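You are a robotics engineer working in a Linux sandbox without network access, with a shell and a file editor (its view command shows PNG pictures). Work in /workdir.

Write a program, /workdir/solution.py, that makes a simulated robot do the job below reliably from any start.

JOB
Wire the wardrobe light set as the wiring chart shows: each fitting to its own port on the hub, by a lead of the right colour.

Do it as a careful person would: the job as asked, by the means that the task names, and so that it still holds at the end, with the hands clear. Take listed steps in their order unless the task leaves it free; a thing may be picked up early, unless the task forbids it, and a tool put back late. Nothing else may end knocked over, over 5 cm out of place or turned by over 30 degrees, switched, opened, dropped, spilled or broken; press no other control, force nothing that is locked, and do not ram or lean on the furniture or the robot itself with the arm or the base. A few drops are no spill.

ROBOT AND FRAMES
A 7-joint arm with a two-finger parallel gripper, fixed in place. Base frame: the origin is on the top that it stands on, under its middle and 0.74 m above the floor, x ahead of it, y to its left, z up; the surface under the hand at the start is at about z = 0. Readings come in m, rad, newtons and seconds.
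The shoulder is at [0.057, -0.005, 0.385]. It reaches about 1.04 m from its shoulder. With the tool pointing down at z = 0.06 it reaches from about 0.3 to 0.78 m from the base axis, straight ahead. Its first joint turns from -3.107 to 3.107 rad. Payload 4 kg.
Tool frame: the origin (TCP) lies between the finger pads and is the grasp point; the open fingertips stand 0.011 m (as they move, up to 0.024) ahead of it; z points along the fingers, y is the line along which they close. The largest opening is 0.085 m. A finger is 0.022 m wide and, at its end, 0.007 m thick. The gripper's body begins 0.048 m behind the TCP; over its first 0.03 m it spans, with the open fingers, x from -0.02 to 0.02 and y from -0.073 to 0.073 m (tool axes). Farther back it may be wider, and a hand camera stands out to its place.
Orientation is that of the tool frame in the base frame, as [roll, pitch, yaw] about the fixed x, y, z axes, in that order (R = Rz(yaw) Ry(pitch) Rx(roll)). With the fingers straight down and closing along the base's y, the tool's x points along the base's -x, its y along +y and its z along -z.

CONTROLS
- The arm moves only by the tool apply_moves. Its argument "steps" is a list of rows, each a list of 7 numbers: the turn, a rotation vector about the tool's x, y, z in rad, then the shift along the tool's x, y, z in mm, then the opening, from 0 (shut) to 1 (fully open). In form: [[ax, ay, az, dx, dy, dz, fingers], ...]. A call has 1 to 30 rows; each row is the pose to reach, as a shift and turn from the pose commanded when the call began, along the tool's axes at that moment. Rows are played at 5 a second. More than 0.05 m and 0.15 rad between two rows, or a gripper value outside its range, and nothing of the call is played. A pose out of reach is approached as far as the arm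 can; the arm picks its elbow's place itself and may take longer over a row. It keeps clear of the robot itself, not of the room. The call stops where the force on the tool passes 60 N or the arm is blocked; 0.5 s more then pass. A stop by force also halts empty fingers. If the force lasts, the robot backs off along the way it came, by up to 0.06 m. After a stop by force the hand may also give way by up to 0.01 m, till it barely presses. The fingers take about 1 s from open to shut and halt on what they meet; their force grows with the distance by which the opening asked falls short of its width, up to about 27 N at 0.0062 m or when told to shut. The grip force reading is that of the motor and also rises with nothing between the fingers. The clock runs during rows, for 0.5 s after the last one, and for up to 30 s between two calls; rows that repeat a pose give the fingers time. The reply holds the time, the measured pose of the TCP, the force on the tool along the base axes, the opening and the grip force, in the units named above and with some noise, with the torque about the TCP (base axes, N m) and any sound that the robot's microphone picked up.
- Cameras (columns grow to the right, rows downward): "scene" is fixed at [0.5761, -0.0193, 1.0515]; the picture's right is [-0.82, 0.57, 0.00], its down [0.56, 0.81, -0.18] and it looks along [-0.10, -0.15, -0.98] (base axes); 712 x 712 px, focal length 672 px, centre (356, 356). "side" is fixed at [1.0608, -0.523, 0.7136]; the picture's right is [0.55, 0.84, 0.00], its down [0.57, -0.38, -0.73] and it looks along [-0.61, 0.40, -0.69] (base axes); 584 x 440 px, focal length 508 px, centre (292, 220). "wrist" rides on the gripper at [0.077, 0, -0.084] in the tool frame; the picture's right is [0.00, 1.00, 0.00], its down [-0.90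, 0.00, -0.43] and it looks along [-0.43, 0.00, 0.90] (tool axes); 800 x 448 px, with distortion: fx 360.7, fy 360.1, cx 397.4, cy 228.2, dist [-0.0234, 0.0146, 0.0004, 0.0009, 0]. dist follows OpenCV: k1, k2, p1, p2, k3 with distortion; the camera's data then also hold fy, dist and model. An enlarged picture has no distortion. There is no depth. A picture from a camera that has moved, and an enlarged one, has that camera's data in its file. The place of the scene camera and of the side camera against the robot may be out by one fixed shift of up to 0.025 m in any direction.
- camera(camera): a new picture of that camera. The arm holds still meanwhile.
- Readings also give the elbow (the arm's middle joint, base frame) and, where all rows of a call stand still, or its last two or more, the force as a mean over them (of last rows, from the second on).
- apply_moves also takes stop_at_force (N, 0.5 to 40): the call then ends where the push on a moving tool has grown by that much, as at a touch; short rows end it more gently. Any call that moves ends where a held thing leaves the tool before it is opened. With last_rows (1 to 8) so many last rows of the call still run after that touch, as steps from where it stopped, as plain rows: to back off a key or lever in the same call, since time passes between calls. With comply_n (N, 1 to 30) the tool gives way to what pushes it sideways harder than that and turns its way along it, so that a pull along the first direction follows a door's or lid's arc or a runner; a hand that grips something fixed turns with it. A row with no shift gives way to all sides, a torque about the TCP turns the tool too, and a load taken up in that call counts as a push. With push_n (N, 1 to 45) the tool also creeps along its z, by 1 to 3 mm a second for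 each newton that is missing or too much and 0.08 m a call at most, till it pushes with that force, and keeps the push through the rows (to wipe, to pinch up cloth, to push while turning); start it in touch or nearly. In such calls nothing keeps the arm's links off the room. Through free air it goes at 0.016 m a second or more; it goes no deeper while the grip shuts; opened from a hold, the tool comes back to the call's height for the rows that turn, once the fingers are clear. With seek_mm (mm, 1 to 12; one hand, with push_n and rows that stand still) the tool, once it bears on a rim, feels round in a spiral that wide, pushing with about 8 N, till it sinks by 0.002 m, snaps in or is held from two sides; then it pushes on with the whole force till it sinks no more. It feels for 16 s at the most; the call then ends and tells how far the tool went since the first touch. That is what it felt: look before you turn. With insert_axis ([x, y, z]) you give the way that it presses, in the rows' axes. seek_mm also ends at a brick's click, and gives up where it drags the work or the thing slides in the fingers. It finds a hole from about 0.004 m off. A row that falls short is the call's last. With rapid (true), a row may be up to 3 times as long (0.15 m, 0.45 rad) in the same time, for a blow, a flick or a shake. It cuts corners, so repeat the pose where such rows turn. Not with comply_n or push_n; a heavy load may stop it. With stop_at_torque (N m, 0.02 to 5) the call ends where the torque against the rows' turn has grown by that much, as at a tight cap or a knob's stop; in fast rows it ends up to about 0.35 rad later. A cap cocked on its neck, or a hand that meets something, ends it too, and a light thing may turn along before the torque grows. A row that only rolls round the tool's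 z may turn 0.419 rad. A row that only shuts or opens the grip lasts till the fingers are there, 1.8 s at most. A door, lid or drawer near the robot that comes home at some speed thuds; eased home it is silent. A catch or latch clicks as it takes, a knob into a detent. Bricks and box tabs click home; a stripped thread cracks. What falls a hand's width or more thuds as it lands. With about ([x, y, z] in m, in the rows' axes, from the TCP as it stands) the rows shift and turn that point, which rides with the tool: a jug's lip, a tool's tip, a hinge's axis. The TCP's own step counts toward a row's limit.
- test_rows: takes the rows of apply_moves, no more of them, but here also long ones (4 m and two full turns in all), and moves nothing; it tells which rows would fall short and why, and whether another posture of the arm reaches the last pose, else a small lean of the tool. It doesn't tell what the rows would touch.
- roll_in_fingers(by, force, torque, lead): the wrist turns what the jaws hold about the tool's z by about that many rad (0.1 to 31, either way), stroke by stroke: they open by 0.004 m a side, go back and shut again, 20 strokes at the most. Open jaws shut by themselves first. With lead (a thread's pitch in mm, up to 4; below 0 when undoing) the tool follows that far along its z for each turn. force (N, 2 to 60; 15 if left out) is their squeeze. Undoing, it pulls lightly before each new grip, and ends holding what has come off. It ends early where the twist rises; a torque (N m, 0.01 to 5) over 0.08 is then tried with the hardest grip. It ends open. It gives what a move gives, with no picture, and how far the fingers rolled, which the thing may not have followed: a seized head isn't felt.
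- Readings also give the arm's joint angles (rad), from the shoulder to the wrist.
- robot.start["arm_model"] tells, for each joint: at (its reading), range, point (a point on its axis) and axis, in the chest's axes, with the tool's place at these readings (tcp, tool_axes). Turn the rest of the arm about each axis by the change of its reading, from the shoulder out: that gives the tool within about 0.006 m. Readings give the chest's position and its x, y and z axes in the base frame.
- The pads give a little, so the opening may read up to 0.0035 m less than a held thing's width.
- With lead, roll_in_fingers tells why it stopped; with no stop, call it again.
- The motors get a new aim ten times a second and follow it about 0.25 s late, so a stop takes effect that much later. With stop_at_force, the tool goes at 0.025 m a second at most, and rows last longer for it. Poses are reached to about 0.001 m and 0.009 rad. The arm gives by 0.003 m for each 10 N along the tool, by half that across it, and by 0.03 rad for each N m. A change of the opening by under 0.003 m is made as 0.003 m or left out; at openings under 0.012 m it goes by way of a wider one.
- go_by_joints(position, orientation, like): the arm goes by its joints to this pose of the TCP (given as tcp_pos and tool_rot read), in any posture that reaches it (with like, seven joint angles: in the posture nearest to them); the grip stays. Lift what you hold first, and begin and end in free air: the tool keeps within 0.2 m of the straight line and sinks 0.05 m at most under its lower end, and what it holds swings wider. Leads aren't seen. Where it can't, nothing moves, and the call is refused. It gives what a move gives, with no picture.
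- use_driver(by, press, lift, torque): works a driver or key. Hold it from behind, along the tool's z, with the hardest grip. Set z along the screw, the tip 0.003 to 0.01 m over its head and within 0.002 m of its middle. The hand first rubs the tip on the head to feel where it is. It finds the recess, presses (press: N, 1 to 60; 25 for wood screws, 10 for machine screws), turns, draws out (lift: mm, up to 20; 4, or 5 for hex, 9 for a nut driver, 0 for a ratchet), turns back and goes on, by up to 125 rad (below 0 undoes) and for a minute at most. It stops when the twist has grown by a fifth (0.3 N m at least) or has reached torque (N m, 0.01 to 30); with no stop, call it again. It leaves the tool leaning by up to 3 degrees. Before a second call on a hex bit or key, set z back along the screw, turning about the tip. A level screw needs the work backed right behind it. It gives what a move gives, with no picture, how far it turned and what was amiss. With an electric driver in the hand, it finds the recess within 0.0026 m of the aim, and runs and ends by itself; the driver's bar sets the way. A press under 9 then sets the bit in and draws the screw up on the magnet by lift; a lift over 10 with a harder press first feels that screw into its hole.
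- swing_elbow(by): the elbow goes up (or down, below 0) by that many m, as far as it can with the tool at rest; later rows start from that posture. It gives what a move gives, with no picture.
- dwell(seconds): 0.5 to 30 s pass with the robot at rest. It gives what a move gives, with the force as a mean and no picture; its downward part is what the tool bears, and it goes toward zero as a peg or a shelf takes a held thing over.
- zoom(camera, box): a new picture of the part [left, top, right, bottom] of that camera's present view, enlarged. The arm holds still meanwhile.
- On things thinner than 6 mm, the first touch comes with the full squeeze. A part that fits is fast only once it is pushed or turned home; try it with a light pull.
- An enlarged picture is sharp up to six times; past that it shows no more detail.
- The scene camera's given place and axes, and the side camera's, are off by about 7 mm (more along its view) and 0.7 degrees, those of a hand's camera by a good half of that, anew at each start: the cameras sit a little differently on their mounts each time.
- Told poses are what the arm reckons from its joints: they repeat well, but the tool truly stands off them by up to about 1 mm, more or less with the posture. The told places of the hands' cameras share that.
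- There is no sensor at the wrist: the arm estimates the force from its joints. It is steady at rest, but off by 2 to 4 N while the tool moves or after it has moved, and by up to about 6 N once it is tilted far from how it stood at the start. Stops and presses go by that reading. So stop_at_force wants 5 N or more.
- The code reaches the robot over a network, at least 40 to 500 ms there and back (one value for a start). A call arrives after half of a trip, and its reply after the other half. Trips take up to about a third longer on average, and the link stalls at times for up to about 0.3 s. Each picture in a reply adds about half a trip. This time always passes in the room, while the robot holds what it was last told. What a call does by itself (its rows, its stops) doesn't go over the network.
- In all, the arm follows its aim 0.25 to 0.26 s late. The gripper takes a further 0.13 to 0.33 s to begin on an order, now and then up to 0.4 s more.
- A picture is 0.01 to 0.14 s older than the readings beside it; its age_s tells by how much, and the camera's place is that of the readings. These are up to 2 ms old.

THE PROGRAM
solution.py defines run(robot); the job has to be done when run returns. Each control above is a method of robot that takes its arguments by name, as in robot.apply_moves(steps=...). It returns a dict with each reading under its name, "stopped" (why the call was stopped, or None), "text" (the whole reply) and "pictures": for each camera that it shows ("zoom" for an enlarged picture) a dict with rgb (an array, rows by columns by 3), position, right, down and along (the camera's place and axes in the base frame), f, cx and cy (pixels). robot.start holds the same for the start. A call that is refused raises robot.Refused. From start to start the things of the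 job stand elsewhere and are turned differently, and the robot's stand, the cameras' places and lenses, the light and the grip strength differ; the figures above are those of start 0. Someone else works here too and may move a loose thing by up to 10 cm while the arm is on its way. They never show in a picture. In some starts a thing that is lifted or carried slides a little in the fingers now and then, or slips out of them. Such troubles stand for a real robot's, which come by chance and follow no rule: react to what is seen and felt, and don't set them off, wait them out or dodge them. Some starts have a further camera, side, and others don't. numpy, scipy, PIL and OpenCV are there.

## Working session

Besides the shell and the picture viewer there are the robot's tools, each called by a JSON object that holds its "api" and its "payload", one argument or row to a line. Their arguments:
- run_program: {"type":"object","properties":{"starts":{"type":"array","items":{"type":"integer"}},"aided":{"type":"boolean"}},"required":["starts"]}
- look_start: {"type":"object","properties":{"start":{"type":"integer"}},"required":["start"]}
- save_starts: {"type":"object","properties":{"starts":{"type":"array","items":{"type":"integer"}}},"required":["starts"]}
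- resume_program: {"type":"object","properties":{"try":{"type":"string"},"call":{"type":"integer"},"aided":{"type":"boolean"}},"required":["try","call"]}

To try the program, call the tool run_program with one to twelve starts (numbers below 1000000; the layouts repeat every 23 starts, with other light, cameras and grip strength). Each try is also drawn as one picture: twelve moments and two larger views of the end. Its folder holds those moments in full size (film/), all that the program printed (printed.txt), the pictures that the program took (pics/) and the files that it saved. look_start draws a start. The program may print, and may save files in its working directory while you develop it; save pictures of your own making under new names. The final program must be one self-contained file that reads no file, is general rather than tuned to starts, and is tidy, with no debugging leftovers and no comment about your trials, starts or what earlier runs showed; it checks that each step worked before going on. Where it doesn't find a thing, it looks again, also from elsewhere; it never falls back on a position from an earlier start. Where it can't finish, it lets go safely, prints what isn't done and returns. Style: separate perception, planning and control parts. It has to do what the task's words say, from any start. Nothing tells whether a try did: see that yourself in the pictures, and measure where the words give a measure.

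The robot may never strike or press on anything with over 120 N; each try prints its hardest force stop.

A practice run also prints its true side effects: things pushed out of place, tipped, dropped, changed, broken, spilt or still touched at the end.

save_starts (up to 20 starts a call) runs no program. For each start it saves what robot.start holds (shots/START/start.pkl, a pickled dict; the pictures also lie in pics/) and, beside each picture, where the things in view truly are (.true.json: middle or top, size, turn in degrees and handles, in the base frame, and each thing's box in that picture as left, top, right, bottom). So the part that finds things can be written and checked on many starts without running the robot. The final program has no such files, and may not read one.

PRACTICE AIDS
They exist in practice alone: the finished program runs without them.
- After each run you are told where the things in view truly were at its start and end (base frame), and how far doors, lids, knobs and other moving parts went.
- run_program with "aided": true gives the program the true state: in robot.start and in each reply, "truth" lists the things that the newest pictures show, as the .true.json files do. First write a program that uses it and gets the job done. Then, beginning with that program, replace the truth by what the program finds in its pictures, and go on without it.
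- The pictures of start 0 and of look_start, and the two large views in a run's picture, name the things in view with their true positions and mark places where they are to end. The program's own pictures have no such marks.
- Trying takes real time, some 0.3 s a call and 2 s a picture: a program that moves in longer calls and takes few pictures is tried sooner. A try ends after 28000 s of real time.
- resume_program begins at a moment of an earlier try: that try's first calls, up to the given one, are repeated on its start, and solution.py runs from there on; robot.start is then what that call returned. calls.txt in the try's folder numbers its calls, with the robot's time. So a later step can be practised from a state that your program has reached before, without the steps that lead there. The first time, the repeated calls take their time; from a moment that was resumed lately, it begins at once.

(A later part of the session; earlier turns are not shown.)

```bash
cd /workdir/dev/src; cat 10_base.py 20_picture.py 30_kit.py
```

```text
"""Wire the wardrobe light set as its chart shows.

Perception finds the kit, reads the chart and locates plugs and cords.
Planning chooses grasps, places and arm paths that keep clear of the room.
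Control moves the arm, picks plugs up and pushes them home.
Lengths are in metres, angles in radians and forces in newtons.
"""
import itertools
import re
from collections import Counter
from dataclasses import dataclass, field, replace
from functools import partial

import cv2
import numpy as np
from scipy import ndimage
from scipy.optimize import least_squares, linear_sum_assignment
from scipy.spatial import cKDTree
from scipy.spatial.transform import Rotation

MM = 0.001
UP = np.array([0.0, 0.0, 1.0])

# The kit's frame: origin on the table under the middle of the hub's front face,
# x along the row of ports, y the way that plugs go in, z up.
HUB_NAMES = ("IN", "A", "B", "1", "2", "3")
FITTING_NAMES = ("LEFT DOOR", "SPOT", "DRIVER", "DRAWER", "RIGHT DOOR", "HINGE")
PORT_NAMES = HUB_NAMES + FITTING_NAMES
PORTS = MM * np.array([[x, 0, 32] for x in (-85, -51, -17, 17, 51, 85)]
                      + [[x, 90, 75] for x in (-225, -140, -40, 65, 150, 228)])
PORT_RADIUS = 3.2 * MM
PLATE_BOX = MM * np.array([[-125, 0, 0], [125, 90, 18]])
HUB_BOX = MM * np.array([[-106, 0, 18], [106, 40, 46]])
BATTEN_BOX = MM * np.array([[-268, 90, 0], [268, 157, 63]])
FITTING_BOXES = [MM * np.array([[x - half, 90, 63], [x + half, 90 + depth, 88]])
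                 for x, half, depth in zip(PORTS[6:, 0] / MM, (19, 29, 39, 35, 19, 22), (40, 64, 46, 44, 40, 40))]
DARK_FITTINGS = (0, 4)
WORK_AREA = np.array([[-0.58, -0.35, 0.0], [0.59, 0.19, 0.0]])

# The chart leans back behind the kit; places on it are (across, up its slope).
CHART_FOOT = MM * np.array([0, 167, 0])
CHART_SLOPE = np.array([0.0, np.sin(0.49), np.cos(0.49)])
CHART_HALF_WIDTH, CHART_LENGTH = 210 * MM, 306 * MM
CHART_FITTING_ENDS = np.c_[0.762 * PORTS[6:, 0], np.full(6, 216 * MM)]
CHART_HUB_ENDS = np.c_[1.553 * PORTS[:6, 0], np.full(6, 140 * MM)]

# A plug, measured along its axis from the middle of its body toward the pin.
BODY_HALF, BODY_RADIUS = 13 * MM, 5.5 * MM
PIN_TIP, PIN_RADIUS = 22 * MM, 2.6 * MM
TAIL_END, TAIL_RADII = -23 * MM, (4.0 * MM, 2.8 * MM)
CORD_RADIUS, CORD_LENGTH = 1.8 * MM, 0.36
LEAD_LENGTH = CORD_LENGTH - 2 * TAIL_END
COLOURS = ("red", "blue", "white")

# A seated plug's middle lies this far before its port; the catch that holds it begins this far before that.
SEATED, CATCH = 13.1 * MM, 3.4 * MM
# How far a plug that is home may seem to stand out, by sight alone and once it has snapped or been pressed hard.
HOME, NEARLY_HOME = 1.2 * MM, 2.3 * MM

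# The robot's own stand, in the base frame.
STAND_BOXES = [np.array([[-0.11, -0.135, 0.06], [0.12, 0.225, 0.102]]),
               np.array([[-0.115, -0.115, 0.0], [0.115, 0.115, 0.06]]),
               np.array([[-0.10, 0.13, 0.1], [-0.03, 0.20, 1.3]]),
               np.array([[0.01, -0.05, 0.1], [0.11, 0.05, 0.42]])]

# The hand, in the tool's frame: balls (x, y, z, radius) round its body, and points on the nearly shut fingers.
HAND_BALLS = MM * np.array([[0, 0, -75, 36], [0, 42, -75, 24], [0, -42, -75, 24], [0, 0, -120, 42], [0, 0, -165, 46],
                            [85, 0, -100, 30], [62, 25, -160, 28], [62, -25, -160, 28], [-55, 0, -105, 36],
                            [0, 0, -215, 46], [0, 0, -265, 50]])
FINGER_POINTS = MM * np.array([[x, side * y, z] for x in (-11, 11) for side in (-1, 0, 1)
                               for y, z in ((15, 23), (16, 6), (22, -14), (32, -20), (42, -27), (53, -48))])
FINGERTIP, FINGER_HALF, WRIST_LENGTH = 23.7 * MM, 11 * MM, 0.3095
WIDEST_GAP, PLUG_GAP, CORD_GAP = 85 * MM, 18 * MM, 14 * MM


# ----------------------------------------------------------------------------
# Geometry
# ----------------------------------------------------------------------------

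def norm(v):
    return np.linalg.norm(v, axis=-1)


def unit(v):
    v = np.asarray(v, float)
    return v / np.maximum(norm(v), 1e-12)[..., None]


def level(v):
    """The horizontal unit vector along v."""
    return unit([v[0], v[1], 0.0])


def heading(angle):
    return np.stack([np.cos(angle), np.sin(angle), np.zeros(np.shape(angle))], -1)


def bearing(v):
    return np.arctan2(v[..., 1], v[..., 0])


def wrapped(angle):
    return (angle + np.pi) % (2 * np.pi) - np.pi


def at_height(xy, z):
    xy = np.asarray(xy, float)[..., :2]
    return np.concatenate([xy, np.full(xy.shape[:-1] + (1,), z)], -1)


def turn(rotvec):
    return Rotation.from_rotvec(rotvec).as_matrix()


def turn_vector(rot):
    return Rotation.from_matrix(rot).as_rotvec()


def box_distance(points, box):
    """Signed distance of points from a box given by its low and high corner."""
    outside = np.maximum(box[0] - points, points - box[1])
    return norm(np.maximum(outside, 0)) + np.minimum(outside.max(-1), 0)


def box_between(starts, ends, box):
    """Whether the straight lines from starts to ends pass through a box."""
    low, high = ((corner - starts) / (ends - starts + 1e-12) for corner in box)
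    return np.maximum(np.minimum(low, high).max(-1), 0) < np.minimum(np.maximum(low, high).min(-1), 1)


def lattice(xs, ys):
    return np.stack(np.meshgrid(xs, ys), -1)


@dataclass(eq=False)
class Pose:
    pos: np.ndarray
    rot: np.ndarray

    def outer(self, points):
        return np.asarray(points) @ self.rot.T + self.pos

    def inner(self, points):
        return (np.asarray(points) - self.pos) @ self.rot

    def shifted(self, by):
        return Pose(self.pos + by, self.rot)

    def toward(self, other, share):
        swing = turn_vector(self.rot.T @ other.rot)
        return Pose(self.pos + share * (other.pos - self.pos), self.rot @ turn(share * swing))

    def angle_to(self, other):
        return norm(turn_vector(self.rot.T @ other.rot))


BASE = Pose(np.zeros(3), np.eye(3))


def chart_frame(kit):
    across = np.array([1.0, 0.0, 0.0])
    return Pose(kit.outer(CHART_FOOT), kit.rot @ np.c_[across, CHART_SLOPE, np.cross(across, CHART_SLOPE)])


class Setback(Exception):
    """A step did not work; the robot can look again and try something else."""


# ----------------------------------------------------------------------------
# Perception: pictures
# ----------------------------------------------------------------------------

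def bilinear(image, xy):
    """Values of an image at points (x, y), given in an array of any shape."""
    flat = np.asarray(xy, np.float32).reshape(-1, 2)
    rows = np.pad(flat, ((0, -len(flat) % 256), (0, 0))).reshape(-1, 256, 2)
    values = cv2.remap(image, rows, None, cv2.INTER_LINEAR)
    return values.reshape((-1,) + image.shape[2:])[:len(flat)].reshape(np.shape(xy)[:-1] + image.shape[2:])


def ramp(x, zero, one):
    return np.clip((x - zero) / (one - zero), 0, 1)


def disc(radius):
    return cv2.getStructuringElement(cv2.MORPH_ELLIPSE, (2 * int(radius) + 1,) * 2)


class Picture:
    """A picture with its camera; for the hand's camera also the finger gap at the time."""

    def __init__(self, data, gap=None):
        left, _, right = np.linalg.svd(np.array([data["right"], data["down"], data["along"]], float).T)
        self.told = self.camera = Pose(np.array(data["position"], float), left @ right)
        self.rgb = np.asarray(data["rgb"], np.float32)
        self.focal = np.array([data["f"], data.get("fy", data["f"])])
        self.centre = np.array([data["cx"], data["cy"]]) - 0.5
        self.dist = np.array(data.get("dist", np.zeros(5)), float)
        self.gap = gap

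    def remount(self, error):
        """Correct the camera's told pose by a turn and a shift along its own axes."""
        self.camera = Pose(self.told.outer(error[3:]), self.told.rot @ turn(error[:3]))
        return self

    def project(self, points):
        local = self.camera.inner(points)
        depth = np.maximum(local[..., 2], 1e-3)
        x, y = np.clip(local[..., 0] / depth, -4, 4), np.clip(local[..., 1] / depth, -4, 4)
        if self.dist.any():
            k1, k2, p1, p2, k3 = self.dist
            r2 = np.minimum(x * x + y * y, 2.5)
            radial = 1 + r2 * (k1 + r2 * (k2 + r2 * k3))
            x, y = (x * radial + 2 * p1 * x * y + p2 * (r2 + 2 * x * x),
                    y * radial + 2 * p2 * x * y + p1 * (r2 + 2 * y * y))
        return np.stack([x, y], -1) * self.focal + self.centre

    def sample(self, points, image=None):
        return bilinear(self.rgb if image is None else image, self.project(points))

    def pixel_size(self, points):
        return norm(points - self.camera.pos) / self.focal[0]

    def open_view(self):
        """1 where the gripper does not hide the scene."""
        height, width = self.rgb.shape[:2]
        if self.gap is None:
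            return np.ones((height, width), np.float32)
        rays = (lattice(np.arange(width), np.arange(height)) - self.centre) / self.focal
        return np.float32(~behind_gripper(rays, self.gap))

    def hues(self):
        """Log ratios of red and of blue to green, and the log brightness."""
        red, green, blue = cv2.split(np.log(cv2.GaussianBlur(self.rgb, (0, 0), 0.6) + 10))
        return red - green, blue - green, (red + green + blue) / 3


def behind_gripper(rays, gap):
    """Whether rays (x, y at unit depth) of the hand's camera may meet the gripper."""
    across, down = np.abs(rays[..., 0]), rays[..., 1]
    tips = 0.06 + 0.04 * (gap / WIDEST_GAP) ** 2
    outer_edge = 4.6 * gap + np.where(down < 0.29, 0.08 + 0.42 * down, 1.3 * down)
    return (down > tips) & (across > 2.8 * gap - 0.04) & (across < outer_edge)

# ----------------------------------------------------------------------------
# Perception: the kit and its chart
# ----------------------------------------------------------------------------

def material_maps(picture):
    """Per material, 1 where a pixel looks like it, down to -1 where not, 0 where hidden."""
    red, blue, bright = picture.hues()
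    view = picture.open_view()
    table = ramp(red, -0.03, -0.09) * ramp(blue, 0.2, 0.1)
    usual = np.median(bright[table * view > 0.5]) if (table * view).mean() > 0.03 else np.median(bright)
    maps = {"table": table,
            "wood": ramp(blue, -0.2, -0.3) * ramp(red, 0.0, 0.06),
            "white": ramp(bright - usual, 0.15, 0.3) * ramp(np.abs(red), 0.13, 0.08) * ramp(blue, -0.25, -0.18),
            "dark": ramp(bright - usual, -0.3, -0.5)}
    return {name: np.float32((1.3 * share - 0.3 - 0.7 * table * (name != "table")) * view)
            for name, share in maps.items()}


def kit_swatches():
    """Points on and round the kit, each set with its material and weight."""
    def points(xs, ys, z):
        return MM * at_height(lattice(xs, ys).reshape(-1, 2), z)

    def tops(fittings):
        return np.vstack([points(PORTS[6 + k, 0] / MM + np.array([-11, 0, 11]), [100, 120], 88) for k in fittings])

    between = [-257, -190, -95, 14, 116, 187, 259]
    return [("white", 2, points(np.arange(-102, 103, 34), [6, 20, 34], 46)),
            ("white", 2, tops(k for k in range(6) if k not in DARK_FITTINGS)),
            ("dark", 1, tops(DARK_FITTINGS)),
            ("wood", 2, points(between, [98, 122, 148], 63)),
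            ("wood", 1, points([-118, 118], [10, 30, 50, 70], 18)),
            ("table", 1, np.vstack([points(np.arange(-120, 121, 30), [-22], 0),
                                    points([-250, -200, -150, 150, 200, 250], [10, 50], 0)]))]


def locate_kit(pictures, near=None):
    """The kit's pose to a few millimetres, and how well it matches the pictures (at most 1)."""
    swatches = kit_swatches()
    maps = [material_maps(picture) for picture in pictures]

    def best_of(middle, span, step, angles):
        offsets = np.arange(-span, span + step / 2, step)
        places = at_height(middle[:2] + lattice(offsets, offsets).reshape(-1, 2), 0)
        if len(places) > 2000:
            hub_white = sum(p.sample(places + 0.046 * UP, cv2.dilate(m["white"], disc(0.03 * p.focal[0]))) > 0.3
                            for p, m in zip(pictures, maps))
            near_wood = sum(p.sample(places + 0.018 * UP, cv2.dilate(m["wood"], disc(0.07 * p.focal[0]))) > 0.3
                            for p, m in zip(pictures, maps))
            likely = hub_white * near_wood > 0
            places = places[likely] if likely.any() else places[:1]
        scores = np.zeros((len(angles), len(places)))
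        for row, angle in zip(scores, angles):
            for material, weight, points in swatches:
                world = places[:, None] + points @ turn(angle * UP).T
                for picture, materials in zip(pictures, maps):
                    row += weight * picture.sample(world, materials[material]).mean(1)
        i, j = np.unravel_index(scores.argmax(), scores.shape)
        return places[j], angles[i], scores[i, j] / len(pictures) / sum(s[1] for s in swatches)

    if near is None:
        place, angle, _ = best_of(np.array([0.2, 0.0]), 0.85, 0.014, np.arange(0, 2 * np.pi, 0.1))
    else:
        angle = np.arctan2(near.rot[1, 0], near.rot[0, 0])
        place, angle, _ = best_of(near.pos, 0.07, 0.007, angle + np.linspace(-0.12, 0.12, 7))
    place, angle, score = best_of(place, 0.016, 0.002, angle + np.linspace(-0.07, 0.07, 15))
    return Pose(place, turn(angle * UP)), score


def find_port(picture, kit, port, reach):
    """The point of a port's face at which the picture shows its hole, or None."""
    expected = kit.outer(PORTS[port])
    facing = unit(expected - picture.camera.pos) @ kit.rot[:, 1]
    if facing < 0.3:
        return None
    pixel = picture.pixel_size(expected)
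    step = np.clip(pixel / 3, 0.08 * MM, 0.2 * MM)

    def square(half):
        offsets = step * np.arange(-round(half / step), round(half / step) + 1)
        return lattice(offsets, offsets)

    radius = norm(square(4.6 * MM))
    template = np.float32(radius > PORT_RADIUS)
    if port - 6 in DARK_FITTINGS:
        template *= radius < PORT_RADIUS + 0.8 * MM
    template = cv2.GaussianBlur(template, (0, 0), sigmaX=0.7 * pixel / step, sigmaY=0.7 * pixel / step / facing)
    face = expected + square(4.6 * MM + reach) @ kit.rot[:, [0, 2]].T
    patch = np.float32(np.sqrt(picture.sample(face).mean(-1)))
    match = cv2.matchTemplate(patch, template, cv2.TM_CCOEFF_NORMED)
    _, score, _, (col, row) = cv2.minMaxLoc(match)
    inside = 0 < min(row, col) and max(row, col) < len(match) - 1
    return face[row + len(template) // 2, col + len(template) // 2] if score > 0.65 and inside else None


def port_sightings(picture, kit, reach):
    """The ports that show in a picture, and their pixel places."""
    in_view = picture.sample(kit.outer(PORTS), cv2.erode(picture.open_view(), disc(8), borderValue=0)) > 0.99
    found = {port: find_port(picture, kit, port, reach) for port in np.flatnonzero(in_view)}
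    ports = [port for port, place in found.items() if place is not None]
    return ports, picture.project(np.reshape([found[port] for port in ports], (-1, 3)))


def calibrate(sightings, kit):
    """From (picture, ports, pixels) triples: the kit's pose, the camera's mounting error and the misfit in pixels."""
    spread = np.r_[[0.002, 0.002, 0.1, 0.03, 0.03, 0.0006], [0.005] * 3, [0.004] * 3,
                   ([0.0006] * 3 + [0.0003] * 3) * len(sightings)]

    def moved(change):
        return Pose(at_height(kit.pos, 0) + change[3:6], turn(change[:3]) @ upright)

    def misfits(x):
        change = x * spread
        ports = moved(change).outer(PORTS)
        return np.concatenate([(picture.remount(change[6:12] + own).project(ports[seen]) - pixels).ravel()
                               for (picture, seen, pixels), own in zip(sightings, change[12:].reshape(-1, 6))])

    def residuals(x, scale):
        misfit = misfits(x) / 0.25
        return np.r_[misfit / (1 + (misfit / scale) ** 2) ** 0.375, x]

    upright = turn(np.arctan2(kit.rot[1, 0], kit.rot[0, 0]) * UP)
    x = np.zeros(len(spread))
    for scale in (20, 2):
        x = least_squares(residuals, x, args=(scale,), max_nfev=25).x
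    misfit = np.median(np.abs(misfits(x)))
    error = (x * spread)[6:12]
    for picture, _, _ in sightings:
        picture.remount(error)
    return moved(x * spread), error, misfit


def chart_frame_lines():
    """Points on the lines round the chart's hub and fittings."""
    def outline(left, right, low, high):
        return np.vstack([lattice(np.arange(left, right, 9), [low, high]).reshape(-1, 2),
                          lattice([left, right], np.arange(low, high, 4)).reshape(-1, 2)])

    boxes = [outline(x - 27.5, x + 27.5, 231, 269) for x in CHART_FITTING_ENDS[:, 0] / MM]
    return at_height(MM * np.vstack(boxes + [outline(-167.5, 167.5, 84, 125)] * 2), 0)


def ink(picture, width):
    """How much darker each pixel is than the paper round it, from 0 to 1."""
    darkest = picture.rgb.min(-1)
    paper = cv2.morphologyEx(darkest, cv2.MORPH_CLOSE, disc(max(width, 2)))
    return np.float32(ramp((paper - darkest) / (paper + 40), 0.04, 0.3) * picture.open_view())


def locate_chart(picture, kit):
    """The chart's frame, and how much of its printed lines shows there (at most 1)."""
    usual, lines = chart_frame(kit), chart_frame_lines()
    pixel = picture.pixel_size(usual.outer([0, 0.18, 0]))
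    marks = ink(picture, 5 * MM / pixel)

    def frame(x, y, angle):
        return Pose(usual.pos + kit.rot @ [x, y, 0], turn(angle * UP) @ usual.rot)

    def ranked(middle, spans, step):
        sharp = cv2.GaussianBlur(marks, (0, 0), max(0.6 * step / pixel, 0.5))
        sharp -= cv2.GaussianBlur(marks, (0, 0), (step + 4 * MM) / pixel)
        xs, ys, angles = (m + np.arange(-s, s + d / 2, d) for m, s, d in zip(middle, spans, (step, step, step / 0.2)))
        places = lattice(xs, ys).reshape(-1, 2)
        shifts = at_height(places, 0) @ kit.rot.T
        scores = np.array([picture.sample(frame(0, 0, a).outer(lines) + shifts[:, None], sharp).mean(1) for a in angles])
        return sorted(((row.max(), *places[row.argmax()], a) for row, a in zip(scores, angles)), reverse=True)

    rough = ranked((0, 0.02, 0), (0.2, 0.08, 0.3), 4 * MM)[:4]
    chart = frame(*max(ranked(guess[1:], (6 * MM, 6 * MM, 0.025), 0.8 * MM)[0] for guess in rough)[1:])
    return chart, picture.sample(chart.outer(lines), cv2.dilate(marks, disc(1))).mean()


@dataclass(frozen=True)
class Wire:
    hub: int
    fitting: int
    colour: str

    def __str__(self):
        return f"{PORT_NAMES[self.fitting]} to {PORT_NAMES[self.hub]} ({self.colour})"


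def read_chart(picture, chart):
    """The wires that the chart shows, or None where it cannot be read with certainty."""
    pixel = picture.pixel_size(chart.outer([0, 0.18, 0]))
    marks = ink(picture, 5 * MM / pixel)
    drawn, lines = np.zeros((6, 6)), {}
    for i, j in itertools.product(range(6), repeat=2):
        line = np.linspace(CHART_FITTING_ENDS[i], CHART_HUB_ENDS[j], 60)
        across = unit(line[-1] - line[0])[::-1] * [1, -1]
        sides = [line[:, None] + side * np.linspace(1, 4, 7)[:, None] * MM * across for side in (-1, 1)]
        edges = [picture.sample(chart.outer(at_height(side, 0)), marks).max(1) for side in sides]
        drawn[i, j], lines[i, j] = np.mean(np.minimum(*edges) > 0.25), chart.outer(at_height(line, 0))
    wires = []
    for i, j in zip(*linear_sum_assignment(-drawn)):
        if drawn[i, j] < 0.8 or np.delete(drawn[i], j).max() > drawn[i, j] - 0.15:
            return None
        red, _, blue = np.median(picture.sample(lines[i, j]), 0)
        wires.append(Wire(int(j), 6 + int(i), "red" if red > 1.6 * blue else "blue" if blue > 1.5 * red else "white"))
    return wires
```

```bash
cd /workdir/dev/src; cat 40_leads.py
```

```text
# ----------------------------------------------------------------------------
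# Perception: leads
# ----------------------------------------------------------------------------

WHITE_LAYER, TABLE_LAYER = COLOURS.index("white"), len(COLOURS)


def colour_layers(picture, pixel):
    """How much each pixel looks like a red, blue or white lead, or like the table."""
    red, blue, bright = picture.hues()
    green = (red < -0.04) & (red + blue < -0.09) & (bright > 3.9)
    if green.mean() > 0.04:
        table = [np.median(channel[green]) for channel in (red, blue, bright)]
    else:
        table = [-0.16, -0.08, np.percentile(bright, 90) - 0.5]
    red, blue, bright = red - table[0], blue - table[1], bright - table[2]
    bare = ramp(red, 0.09, 0.05) * ramp(blue, 0.2, 0.12) * ramp(blue, -0.25, -0.15) * ramp(bright, -1.3, -1.0)
    weight = np.float32(bare * ramp(bright, 0.35, 0.2))
    window = (2 * int(0.025 / pixel) + 1,) * 2
    shade = cv2.blur(weight * np.float32(bright), window) / (cv2.blur(weight, window) + 0.02)
    white = np.minimum.reduce([ramp(bright - shade, 0.08, 0.28), ramp(red, 0.04, 0.085), ramp(red, 0.36, 0.28),
                               ramp(blue, -0.12, -0.05), ramp(blue, 0.3, 0.2)])
    return np.float32(np.dstack([ramp(red, 0.4, 0.75) * ramp(red + blue, 0.25, 0.5),
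                                 ramp(blue, 0.17, 0.42) * ramp(bright, -1.6, -1.3) * ramp(red, 0.25, 0.1),
                                 white, bare]))


@dataclass(eq=False)
class Piece:
    """A plug or a short piece of cord; its axis points toward the pin."""
    colour: str
    centre: np.ndarray
    axis: np.ndarray
    is_plug: bool = True

    @property
    def radius(self):
        return BODY_RADIUS if self.is_plug else CORD_RADIUS

    def at(self, along):
        return self.centre + np.multiply.outer(along, self.axis)


def mean_cover(sample, centres, axes, alongs, acrosses):
    """The mean of a layer, read by sample(points), over a grid round each pose (millimetres along and across)."""
    along, across = MM * lattice(alongs, acrosses).reshape(-1, 2).T
    return sample(centres[..., None, :] + along[:, None] * axes[..., None, :]
                  + across[:, None] * unit(np.cross(UP, axes))[..., None, :]).mean(-1)


def clutter(sample, piece):
    """The share of the fingers' places beside a piece that leads take up."""
    alongs, acrosses = (np.arange(-15, 13), np.r_[7:10.5:0.5, 10.5:17]) if piece.is_plug else (np.arange(-10, 11), np.arange(5, 14))
    return mean_cover(sample, piece.centre, piece.axis, alongs, np.r_[-acrosses, acrosses])


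def cord_likeness(sample, centres, axes):
    """How much a colour layer looks like a cord at each pose (at most 1)."""
    cover = partial(mean_cover, sample, centres, axes, np.arange(-10, 11, 2.5))
    return cover([-1.6, -0.8, 0, 0.8, 1.6]) - cover([-3.4, -2.6, 2.6, 3.4])


def plug_likeness(sample, centres, axes):
    """How much a colour layer looks like a plug at each pose (at most 1)."""
    cover = partial(mean_cover, sample, centres, axes)
    body = cover([-11, -5, 0, 5, 11], [-3.8, 0, 3.8])
    left, right = cover([-10, -3, 4, 11], [7.8]), cover([-10, -3, 4, 11], [-7.8])
    tail = 0.5 * cover([-15, -18], [-2.6, 2.6]) + 0.5 * cover([-21, -24, -27, -30], [0])
    ahead = 0.5 * cover([15.5, 18], [-4.4, 4.4]) + 0.5 * cover([24, 27, 30], [-1, 1])
    return (1.6 * body - 1 + 0.4 * tail - 0.4 * ahead - 0.15 * cover([-17, -21], [-5.8, 5.8])
            - 0.4 * np.minimum(left, right) - 0.15 * np.maximum(left, right))


class TableMap:
    """The table seen from above, pieced together from pictures; a cell is a millimetre wide."""

    LOW, SIZE, HEIGHT = np.array([-0.72, -0.52]), (860, 1440), 3.5 * MM

    def __init__(self, kit):
        self.kit = kit
        self.layers = np.zeros(self.SIZE + (4,), np.float32)
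        self.quality = np.zeros(self.SIZE, np.float32)
        self.source = np.zeros(self.SIZE, np.uint8)
        self.cameras = []

    def places(self, cells):
        return self.kit.outer(at_height(self.LOW + MM * np.asarray(cells), self.HEIGHT))

    def cells(self, places):
        return (self.kit.inner(places)[..., :2] - self.LOW) / MM

    def sample(self, places, image):
        return bilinear(image, self.cells(places))

    def add(self, picture, screens):
        """Paste a picture in, but for what the screens (boxes with their frames) hide."""
        def spread(values):
            return cv2.resize(np.float32(values), (cols, rows))

        def behind(boxes, margin):
            return np.any([box_between(frame.inner(eye), frame.inner(places), box + [[-margin], [margin]])
                           for frame, box in boxes], 0)

        (rows, cols), eye = self.SIZE, picture.camera.pos
        places = self.places(lattice(np.arange(1.5, cols, 4), np.arange(1.5, rows, 4)))
        pixels = spread(picture.project(places))
        quality = spread(unit(eye - places)[..., 2] ** 2 * MM / picture.pixel_size(places) * ~behind(screens, 0.0))
        quality *= cv2.remap(picture.open_view(), pixels, None, cv2.INTER_LINEAR) > 0.99
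        pixel = 1.2 * eye[2] / picture.focal[0]
        layers = colour_layers(picture, pixel)
        broad = cv2.morphologyEx(np.uint8(layers[..., WHITE_LAYER] > 0.3), cv2.MORPH_OPEN, np.ones((int(0.03 / pixel),) * 2))
        layers[..., WHITE_LAYER] *= cv2.dilate(broad, disc(3)) == 0
        layers = cv2.remap(layers, pixels, None, cv2.INTER_LINEAR)
        layers[..., WHITE_LAYER] *= 1 - spread(behind([(self.kit, box) for box in (HUB_BOX, BATTEN_BOX, *FITTING_BOXES)], 3 * MM))
        better = quality > 1.25 * self.quality
        self.layers[better], self.quality[better], self.source[better] = layers[better], quality[better], len(self.cameras)
        self.cameras.append(eye)

    def top(self):
        """Where the table is."""
        bare = cv2.morphologyEx(np.uint8(self.layers[..., TABLE_LAYER] > 0.5), cv2.MORPH_OPEN, np.ones((9, 9)))
        _, labels, stats, _ = cv2.connectedComponentsWithStats(cv2.dilate(bare, np.ones((25, 25))))
        areas = np.r_[0, stats[1:, cv2.CC_STAT_AREA]]
        points = cv2.findNonZero(bare * (areas > 0.15 * areas.max())[labels])
        mask = np.zeros(self.SIZE, np.uint8)
        if points is not None:
            cv2.fillConvexPoly(mask, cv2.convexHull(points), 1)
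        return mask

    def ray_from(self, place):
        col, row = np.clip(np.int32(self.cells(place)), 0, np.array(self.SIZE[::-1]) - 1)
        return self.cameras[self.source[row, col]] - place

    def showing_place(self, point):
        """Where a point above the table shows on the map."""
        ray = self.ray_from(point)
        return point + (self.HEIGHT - point[2]) / ray[2] * ray

    def resting_place(self, place, radius):
        """Where a thing that shows at a place truly lies, as it may rest on the kit."""
        ray = self.ray_from(place)
        points = place + np.outer((radius + np.linspace(0.1, 0, 201) - place[2]) / ray[2], ray)
        return points[np.argmax(points[:, 2] <= support_height(self.kit, points) + radius + 1e-4)]


def support_height(kit, places):
    """The height of the table or of the kit's top at each place."""
    flat = kit.inner(places)[..., :2]
    return np.max([box[1, 2] * ((flat > box[0, :2]) & (flat < box[1, :2])).all(-1)
                   for box in (PLATE_BOX, HUB_BOX, BATTEN_BOX, *FITTING_BOXES)], 0)


def find_plugs(table, layer, colour):
    """The plugs of one colour on the map, the clearest first."""
    thick = cv2.GaussianBlur(layer, (0, 0), 3.0)
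    cells = 2 * np.argwhere(thick[::2, ::2] > 0.68)[:4000, ::-1]
    if not len(cells):
        return []

    def sample(points):
        return table.sample(points, layer)

    def best_axes(centres, angles):
        scores = plug_likeness(sample, centres[:, None], heading(angles)[None])
        return scores.max(1), angles[scores.argmax(1)]

    centres = table.places(cells)
    scores, angles = best_axes(centres, np.arange(0, 2 * np.pi, np.pi / 18))
    nudges = at_height(0.7 * MM * lattice(np.arange(-3, 4), np.arange(-3, 4)).reshape(-1, 2), 0)
    plugs = []
    while scores.max() > 0.35:
        k = scores.argmax()
        fine, fine_angles = best_axes(centres[k] + nudges, angles[k] + np.linspace(-0.15, 0.15, 11))
        plug = Piece(colour, centres[k] + nudges[fine.argmax()], heading(fine_angles[fine.argmax()]))
        offsets = centres - plug.centre
        scores[(np.abs(offsets @ plug.axis) < 0.026) & (norm(np.cross(offsets, plug.axis)) < 0.008)] = 0
        if fine.max() > 0.5:
            plugs.append(plug)
    return plugs


@dataclass(eq=False)
class Cord:
    """A stretch of cord from a plug to wherever it could be followed, which may be the far plug."""
    plug: Piece
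    points: np.ndarray
    far_plug: Piece = None

    STEP = 4 * MM

    def whole(self):
        """The line from pin to pin, as far as it is known."""
        return np.vstack([self.plug.at(PIN_TIP), self.points] + ([self.far_plug.at(PIN_TIP)] if self.far_plug else []))

    def join(self, other):
        """Make whole cords of two stretches that end together, as at a kink."""
        misfit = abs((len(self.points) + len(other.points)) * self.STEP - CORD_LENGTH)
        if not self.far_plug and not other.far_plug and norm(self.points[-1] - other.points[-1]) < 0.035 and misfit < 0.07:
            self.points = np.vstack([self.points, other.points[::-1]])
            other.points, self.far_plug, other.far_plug = self.points[::-1], other.plug, self.plug

    def may_be(self, other):
        """Whether both may belong to the same lead."""
        return self is other or (self.plug.colour == other.plug.colour
                                 and self.far_plug in (None, other.plug) and other.far_plug in (None, self.plug))


def cord_gains(table, layer):
    """What following a cord gains at each cell: most on its middle, a loss on the bare table."""
    near = cv2.GaussianBlur(layer, (0, 0), 1.1)
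    ridge = near - 0.35 * cv2.GaussianBlur(layer, (0, 0), 3.0)
    return np.float32(np.minimum(2.0 * ridge, 1.1 + 0.3 * ridge) - 0.3 - 0.7 * table.layers[..., TABLE_LAYER] * (1 - near))


def follow_cord(table, gains, start, ends):
    """The smooth line along which a cord runs from a plug, perhaps to one of the plugs in ends."""
    bends = np.array([-0.42, -0.28, -0.16, -0.07, 0, 0.07, 0.16, 0.28, 0.42])
    paths, angles, totals = start.at(TAIL_END)[None, None], bearing(-start.axis[None]), np.zeros(1)
    best = (0.0, paths[0], None)
    for step in range(1, int(1.1 * CORD_LENGTH / Cord.STEP)):
        angles = (angles[:, None] + bends).ravel()
        parents = np.repeat(np.arange(len(paths)), len(bends))
        ways = heading(angles)
        places = paths[parents, -1] + Cord.STEP * ways
        gain = (table.sample(places, gains) + table.sample(places - 0.5 * Cord.STEP * ways, gains)) / 2
        if step > 8:
            gain -= 1.2 * (norm(paths[parents, :-6] - places[:, None]).min(1) < 2.8 * MM)
        for plug in ends:
            gain -= 1.5 * (norm(places[:, None] - plug.at(MM * np.array([-14, -7, 0, 7]))).min(1) < 5 * MM)
        totals = totals[parents] + gain - 5 * np.tile(bends, len(paths)) ** 2
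        order = np.argsort(-totals)
        keys = np.round(np.c_[places[order, :2] / (2 * MM), angles[order] / 0.2])
        keep = order[np.sort(np.unique(keys, axis=0, return_index=True)[1])[:70]]
        paths = np.concatenate([paths[parents[keep]], places[keep, None]], 1)
        angles, totals, ways = angles[keep], totals[keep], ways[keep]
        if totals[0] > best[0]:
            best = (totals[0], paths[0], None)
        misfit = abs(step * Cord.STEP - CORD_LENGTH)
        for plug in ends if misfit < 0.06 else ():
            arrived = np.flatnonzero((norm(paths[:, -1] - plug.at(TAIL_END)) < 4.5 * MM) & (ways @ plug.axis > 0.7))
            if len(arrived) and totals[arrived[0]] + 25 - 200 * misfit > best[0]:
                best = (totals[arrived[0]] + 25 - 200 * misfit, paths[arrived[0]], plug)
        if totals[0] < best[0] - (30 if best[2] else 9):
            break
    return Cord(start, *best[1:])


class Scene:
    """What lies on the table: the plugs of some colours with their cords, and the free room."""

    def __init__(self, table, colours, plugged):
        self.table, self.top = table, table.top()
        self.layers = {colour: table.layers[..., COLOURS.index(colour)] * self.top for colour in colours}
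        self.leads = np.float32(table.layers[..., :TABLE_LAYER].max(-1))
        self.edge = MM * cv2.distanceTransform(self.top, cv2.DIST_L2, 3)
        self.loose, self.seated = [], {}
        for colour in colours:
            self.trace(colour, [port for port in plugged if plugged[port] == colour])

    def trace(self, colour, ports):
        def shows(plug, seat):
            return norm(np.cross(unit(table.ray_from(plug.centre)), seat - plug.centre)) < 0.016

        table, layer, inward = self.table, self.layers[colour], self.table.kit.rot[:, 1]
        seats = dict(zip(ports, table.kit.outer(PORTS[ports]) - SEATED * inward))
        found = find_plugs(table, layer, colour)[:14]
        loose = [plug for plug in found if not any(shows(plug, seat) for seat in seats.values())]
        seated = {port: next((plug for plug in found if shows(plug, seat) and plug.axis @ inward > 0.9),
                             Piece(colour, table.showing_place(seat), inward)) for port, seat in seats.items()}
        gains, plugs = cord_gains(table, layer), loose + list(seated.values())
        cords = {plug: follow_cord(table, gains, plug, [other for other in plugs if other is not plug]) for plug in plugs}
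        for first, second in itertools.combinations(cords.values(), 2):
            first.join(second)
        self.loose += [cords[plug] for plug in loose]
        self.seated.update({port: cords[plug] for port, plug in seated.items()})

    def spare_cords(self):
        """The cords of the leads that are in no port."""
        in_ports = [cord.plug for cord in self.seated.values()]
        return [cord for cord in self.loose if cord.far_plug not in in_ports and len(cord.points) > 8]

    def crossings(self, cord):
        """About how many cords of other colours lie over a cord."""
        points = np.linspace(cord.points[:-1], cord.points[1:], 4, endpoint=False)
        hidden = (self.leads_at(points) > 0.5) & (self.colour_at(points, cord.plug.colour) < 0.3)
        return min(hidden.sum() * Cord.STEP / 4 / (2 * CORD_RADIUS), 3)

    def colour_at(self, places, colour):
        return self.table.sample(places, self.layers[colour])

    def leads_at(self, places):
        return self.table.sample(places, self.leads)

    def edge_distance(self, places):
        return self.table.sample(places, self.edge)

    def room_without(self, cord):
        """A function that tells the free room round places once a lead has been lifted."""
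        bare = np.uint8(self.table.layers[..., TABLE_LAYER] > 0.3)
        leads = cv2.morphologyEx(np.uint8(self.leads > 0.6), cv2.MORPH_OPEN, np.ones((2, 2)))
        for image, value in ((bare, 1), (leads, 0)):
            cv2.polylines(image, [np.int32(self.table.cells(cord.whole()))], False, value, 18)
        free = MM * cv2.distanceTransform(cv2.medianBlur(bare, 9) * (1 - leads), cv2.DIST_L2, 3)
        return partial(self.table.sample, image=np.float32(np.minimum(free, self.edge - 0.03)))


def plug_outline(centre, axis, eye, parts):
    """Points on a plug's outline as seen from the eye, and points just outside them."""
    toward = eye - centre - ((eye - centre) @ axis) * axis
    near, side = unit(toward), unit(np.cross(axis, toward))
    behind = (eye - centre) @ axis < 0
    on, off = [], []

    def flanks(alongs, radii):
        for sign in (-1, 1):
            lean = radii / norm(toward)
            outward = np.outer(lean, near) + np.outer(sign * np.sqrt(1 - lean ** 2), side)
            on.append(centre + np.outer(alongs, axis) + radii[:, None] * outward)
            off.append(outward)

    def rim(along, radius, angles, end):
        half = 1 if behind == (end > 0) else -1
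        points = centre + along * axis + radius * (np.outer(half * np.cos(angles), near) + np.outer(np.sin(angles), side))
        tangents = np.outer(-half * np.sin(angles), near) + np.outer(np.cos(angles), side)
        outward = unit(np.cross(tangents, eye - points))
        on.append(points)
        off.append(outward * np.sign(end * outward @ axis)[:, None])

    rim(BODY_HALF, BODY_RADIUS - 0.4 * MM, np.linspace(-1.1, 1.1, 14), 1)
    rim(-BODY_HALF, BODY_RADIUS - 0.6 * MM, np.outer([-1, 1], np.linspace(1.0, 1.3, 5)).ravel(), -1)
    rim(TAIL_END, TAIL_RADII[1], np.outer([-1, 1], np.linspace(0.9, 1.15, 3)).ravel(), -1)
    alongs = np.linspace(-16 * MM, TAIL_END + MM, 7)
    flanks(alongs, np.interp(alongs, [TAIL_END, -BODY_HALF], TAIL_RADII[::-1]))
    if "body" in parts:
        flanks(np.linspace(-12 * MM, 12 * MM, 16), np.full(16, BODY_RADIUS))
    coloured = sum(map(len, on))
    if "pin" in parts:
        flanks(np.linspace(17.5 * MM, 19 * MM, 3), np.full(3, PIN_RADIUS))
        ball = centre + (PIN_TIP - PIN_RADIUS) * axis
        onward = unit(np.cross(eye - ball, side))
        angles = np.linspace(-1.2, 1.2, 9)
        outward = np.outer(np.cos(angles), onward * np.sign(onward @ axis)) + np.outer(np.sin(angles), side)
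        on.append(ball + PIN_RADIUS * outward)
        off.append(outward)
    return np.vstack(on), np.vstack(off), coloured


def edge_strengths(picture, colour, points, outward, coloured, offsets):
    """How well an edge of the plug shows at offsets outward from each outline point."""
    width = max(0.9 * picture.pixel_size(points[0]), 0.15 * MM)
    inner, outer = (picture.sample(points[:, None] + (offsets + d)[:, None] * outward[:, None]) for d in (-width, width))
    change = np.sqrt(inner + 5) - np.sqrt(outer + 5)
    tint = {"red": [1.0, -0.8, -0.2], "blue": [-0.6, -0.4, 1.0], "white": [0.8, -0.3, 0.5]}[colour]
    strength = np.maximum(change @ tint, 0.3 * norm(change))
    strength[coloured:] = 0.6 * norm(change[coloured:])
    return strength


def fit_outline(pictures, colour, pose_of, start, spread, parts, reaches):
    """Fit a plug's outline to the pictures' edges.

    pose_of(x) gives the centre and the axis; x is expected within spread of zero.
    Returns x and the share of the outline that lies on an edge.
    """
    x = np.array(start, float)
    for reach in reaches:
        offsets = np.linspace(-reach, reach, 31)
        slopes, gaps, weights = [], [], []
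        for picture in pictures:
            points, outward, coloured = plug_outline(*pose_of(x), picture.camera.pos, parts)
            strength = edge_strengths(picture, colour, points, outward, coloured, offsets)
            strength *= np.exp(-0.5 * (offsets / reach) ** 2)
            gaps.append(offsets[strength.argmax(1)])
            weights.append(ramp(strength.max(1), 0.15, 0.7))
            slopes.append(np.array([((plug_outline(*pose_of(x + d), picture.camera.pos, parts)[0] - points) * outward).sum(1)
                                    for d in 1e-3 * np.diag(spread)]).T / 1e-3)
        slopes, gaps, weights = np.clip(np.vstack(slopes), -0.05, 0.05), np.concatenate(gaps), np.concatenate(weights)
        change, scale = np.zeros(len(x)), max(0.2 * reach, 0.15 * MM)
        for _ in range(6):
            trust = weights / (1 + ((gaps - slopes @ change) / scale) ** 2) / (2 * scale) ** 2
            change = np.linalg.solve(slopes.T * trust @ slopes + np.eye(len(x)), slopes.T * trust @ gaps - x / spread)
        x += change * spread
    return x, np.mean((weights > 0.3) & (np.abs(gaps - slopes @ change) < 0.4 * MM))


def measure_piece(pictures, expected):
    """From two close pictures, a lying piece's pose and the clutter beside it; None where it is not there."""
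    layers = [colour_layers(picture, picture.pixel_size(expected.centre)) for picture in pictures]
    first, second = (partial(picture.sample, image=layer[..., COLOURS.index(expected.colour)].copy())
                     for picture, layer in zip(pictures, layers))
    likeness = plug_likeness if expected.is_plug else cord_likeness
    centre, axis = expected.centre, expected.axis
    for step, count, swing in ((1.5 * MM, 14, 0.4), (0.3 * MM, 6, 0.08)):
        offsets = step * np.arange(-count, count + 1)
        centres = centre + lattice(offsets if expected.is_plug else [0], offsets).reshape(-1, 2) @ [axis, np.cross(UP, axis)]
        axes = heading(bearing(axis) + np.linspace(-swing, swing, 9))
        scores = likeness(first, centres[:, None], axes[None]) - 12 * norm(centres - centre)[:, None]
        i, j = np.unravel_index(scores.argmax(), scores.shape)
        centre, axis = centres[i], axes[j]
    ray = unit(pictures[0].camera.pos - centre)
    heights, slopes = np.arange(expected.radius, 0.1, 0.5 * MM), np.linspace(-0.7, 0.7, 15)
    centres, axes = centre + np.outer((heights - centre[2]) / ray[2], ray), unit(axis + np.outer(slopes, ray))
    scores = np.mean([likeness(sample, centres[:, None], axes[None]) for sample in (first, second)], 0)
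    sunk = np.abs(axes[:, 2]) * (0.012 if expected.is_plug else 0.03) > heights[:, None] - expected.radius + MM
    i, j = np.unravel_index(np.argmax(scores - 2 * heights[:, None] - 0.15 * np.abs(slopes) - sunk), scores.shape)
    centre, axis, found = centres[i], axes[j], scores[i, j] > 0.4
    if found and expected.is_plug:
        def pose_of(x):
            return centres[i] + x[:3], unit(axes[j] + x[3] * np.cross(UP, axes[j]) + x[4] * UP)

        x, share = fit_outline(pictures, expected.colour, pose_of, np.zeros(5), np.array([0.004, 0.004, 0.006, 0.2, 0.3]),
                               ["body"], MM * np.array([2.0, 1.4, 1.0, 0.7, 0.7]))
        (centre, axis), found = pose_of(x), share > 0.5
    piece = replace(expected, centre=centre, axis=axis)
    return (piece, clutter(partial(pictures[0].sample, image=layers[0][..., :TABLE_LAYER].max(-1)), piece)) if found else None


def measure_held_plug(picture, tool, held):
    """The pose in the tool's frame of the plug between the fingers; its distance from the camera is taken from held."""
    def moved(x):
        return replace(held, centre=held.centre + x[0] * across + [0, x[1], 0], axis=turn([0, x[2], 0]) @ held.axis)

    def pose_of(x):
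        return tool.outer(moved(x).centre), tool.rot @ moved(x).axis

    across, spread = unit(np.cross(held.centre - tool.inner(picture.camera.pos), [0, 1, 0])), np.array([0.004, 0.001, 0.15])
    fits = []
    for pitches, enough in (([0.0], 0.85), ([-0.25, 0.25, -0.5, 0.5], 0.65)):
        fits += [fit_outline([picture], held.colour, pose_of, [along, 0, pitch], spread, ["pin"], MM * np.array([1.8, 1.2, 0.7, 0.5]))
                 for along, pitch in itertools.product(MM * np.arange(-6, 7, 2), pitches)]
        x, share = max(fits, key=lambda fit: fit[1] - 0.02 * norm(fit[0] / spread))
        if share > enough:
            return moved(x)
    return None


def measure_plugged(picture, kit, mouth, colour, parts):
    """The pose of the plug whose pin is in a port, or None where no such plug shows there."""
    def pose_of(x):
        axis = kit.rot @ unit([x[2], 1, x[3]])
        return mouth + x[1] * kit.rot[:, 0] - (SEATED + x[0]) * axis, axis

    fits = [fit_outline([picture], colour, pose_of, [gap, 0, 0, 0], np.array([0.006, 0.001, 0.06, 0.12]), parts,
                        MM * np.array([2.0, 1.4, 1.0, 0.7, 0.7])) for gap in (0, CATCH, 2 * CATCH)]
    x, share = max(fits, key=lambda fit: fit[1])
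    return Piece(colour, *pose_of(x)) if share > 0.55 else None


def seat_gap(plug, mouth):
    """How far a plug stands out from its seat."""
    return (mouth - plug.centre) @ plug.axis - SEATED
```

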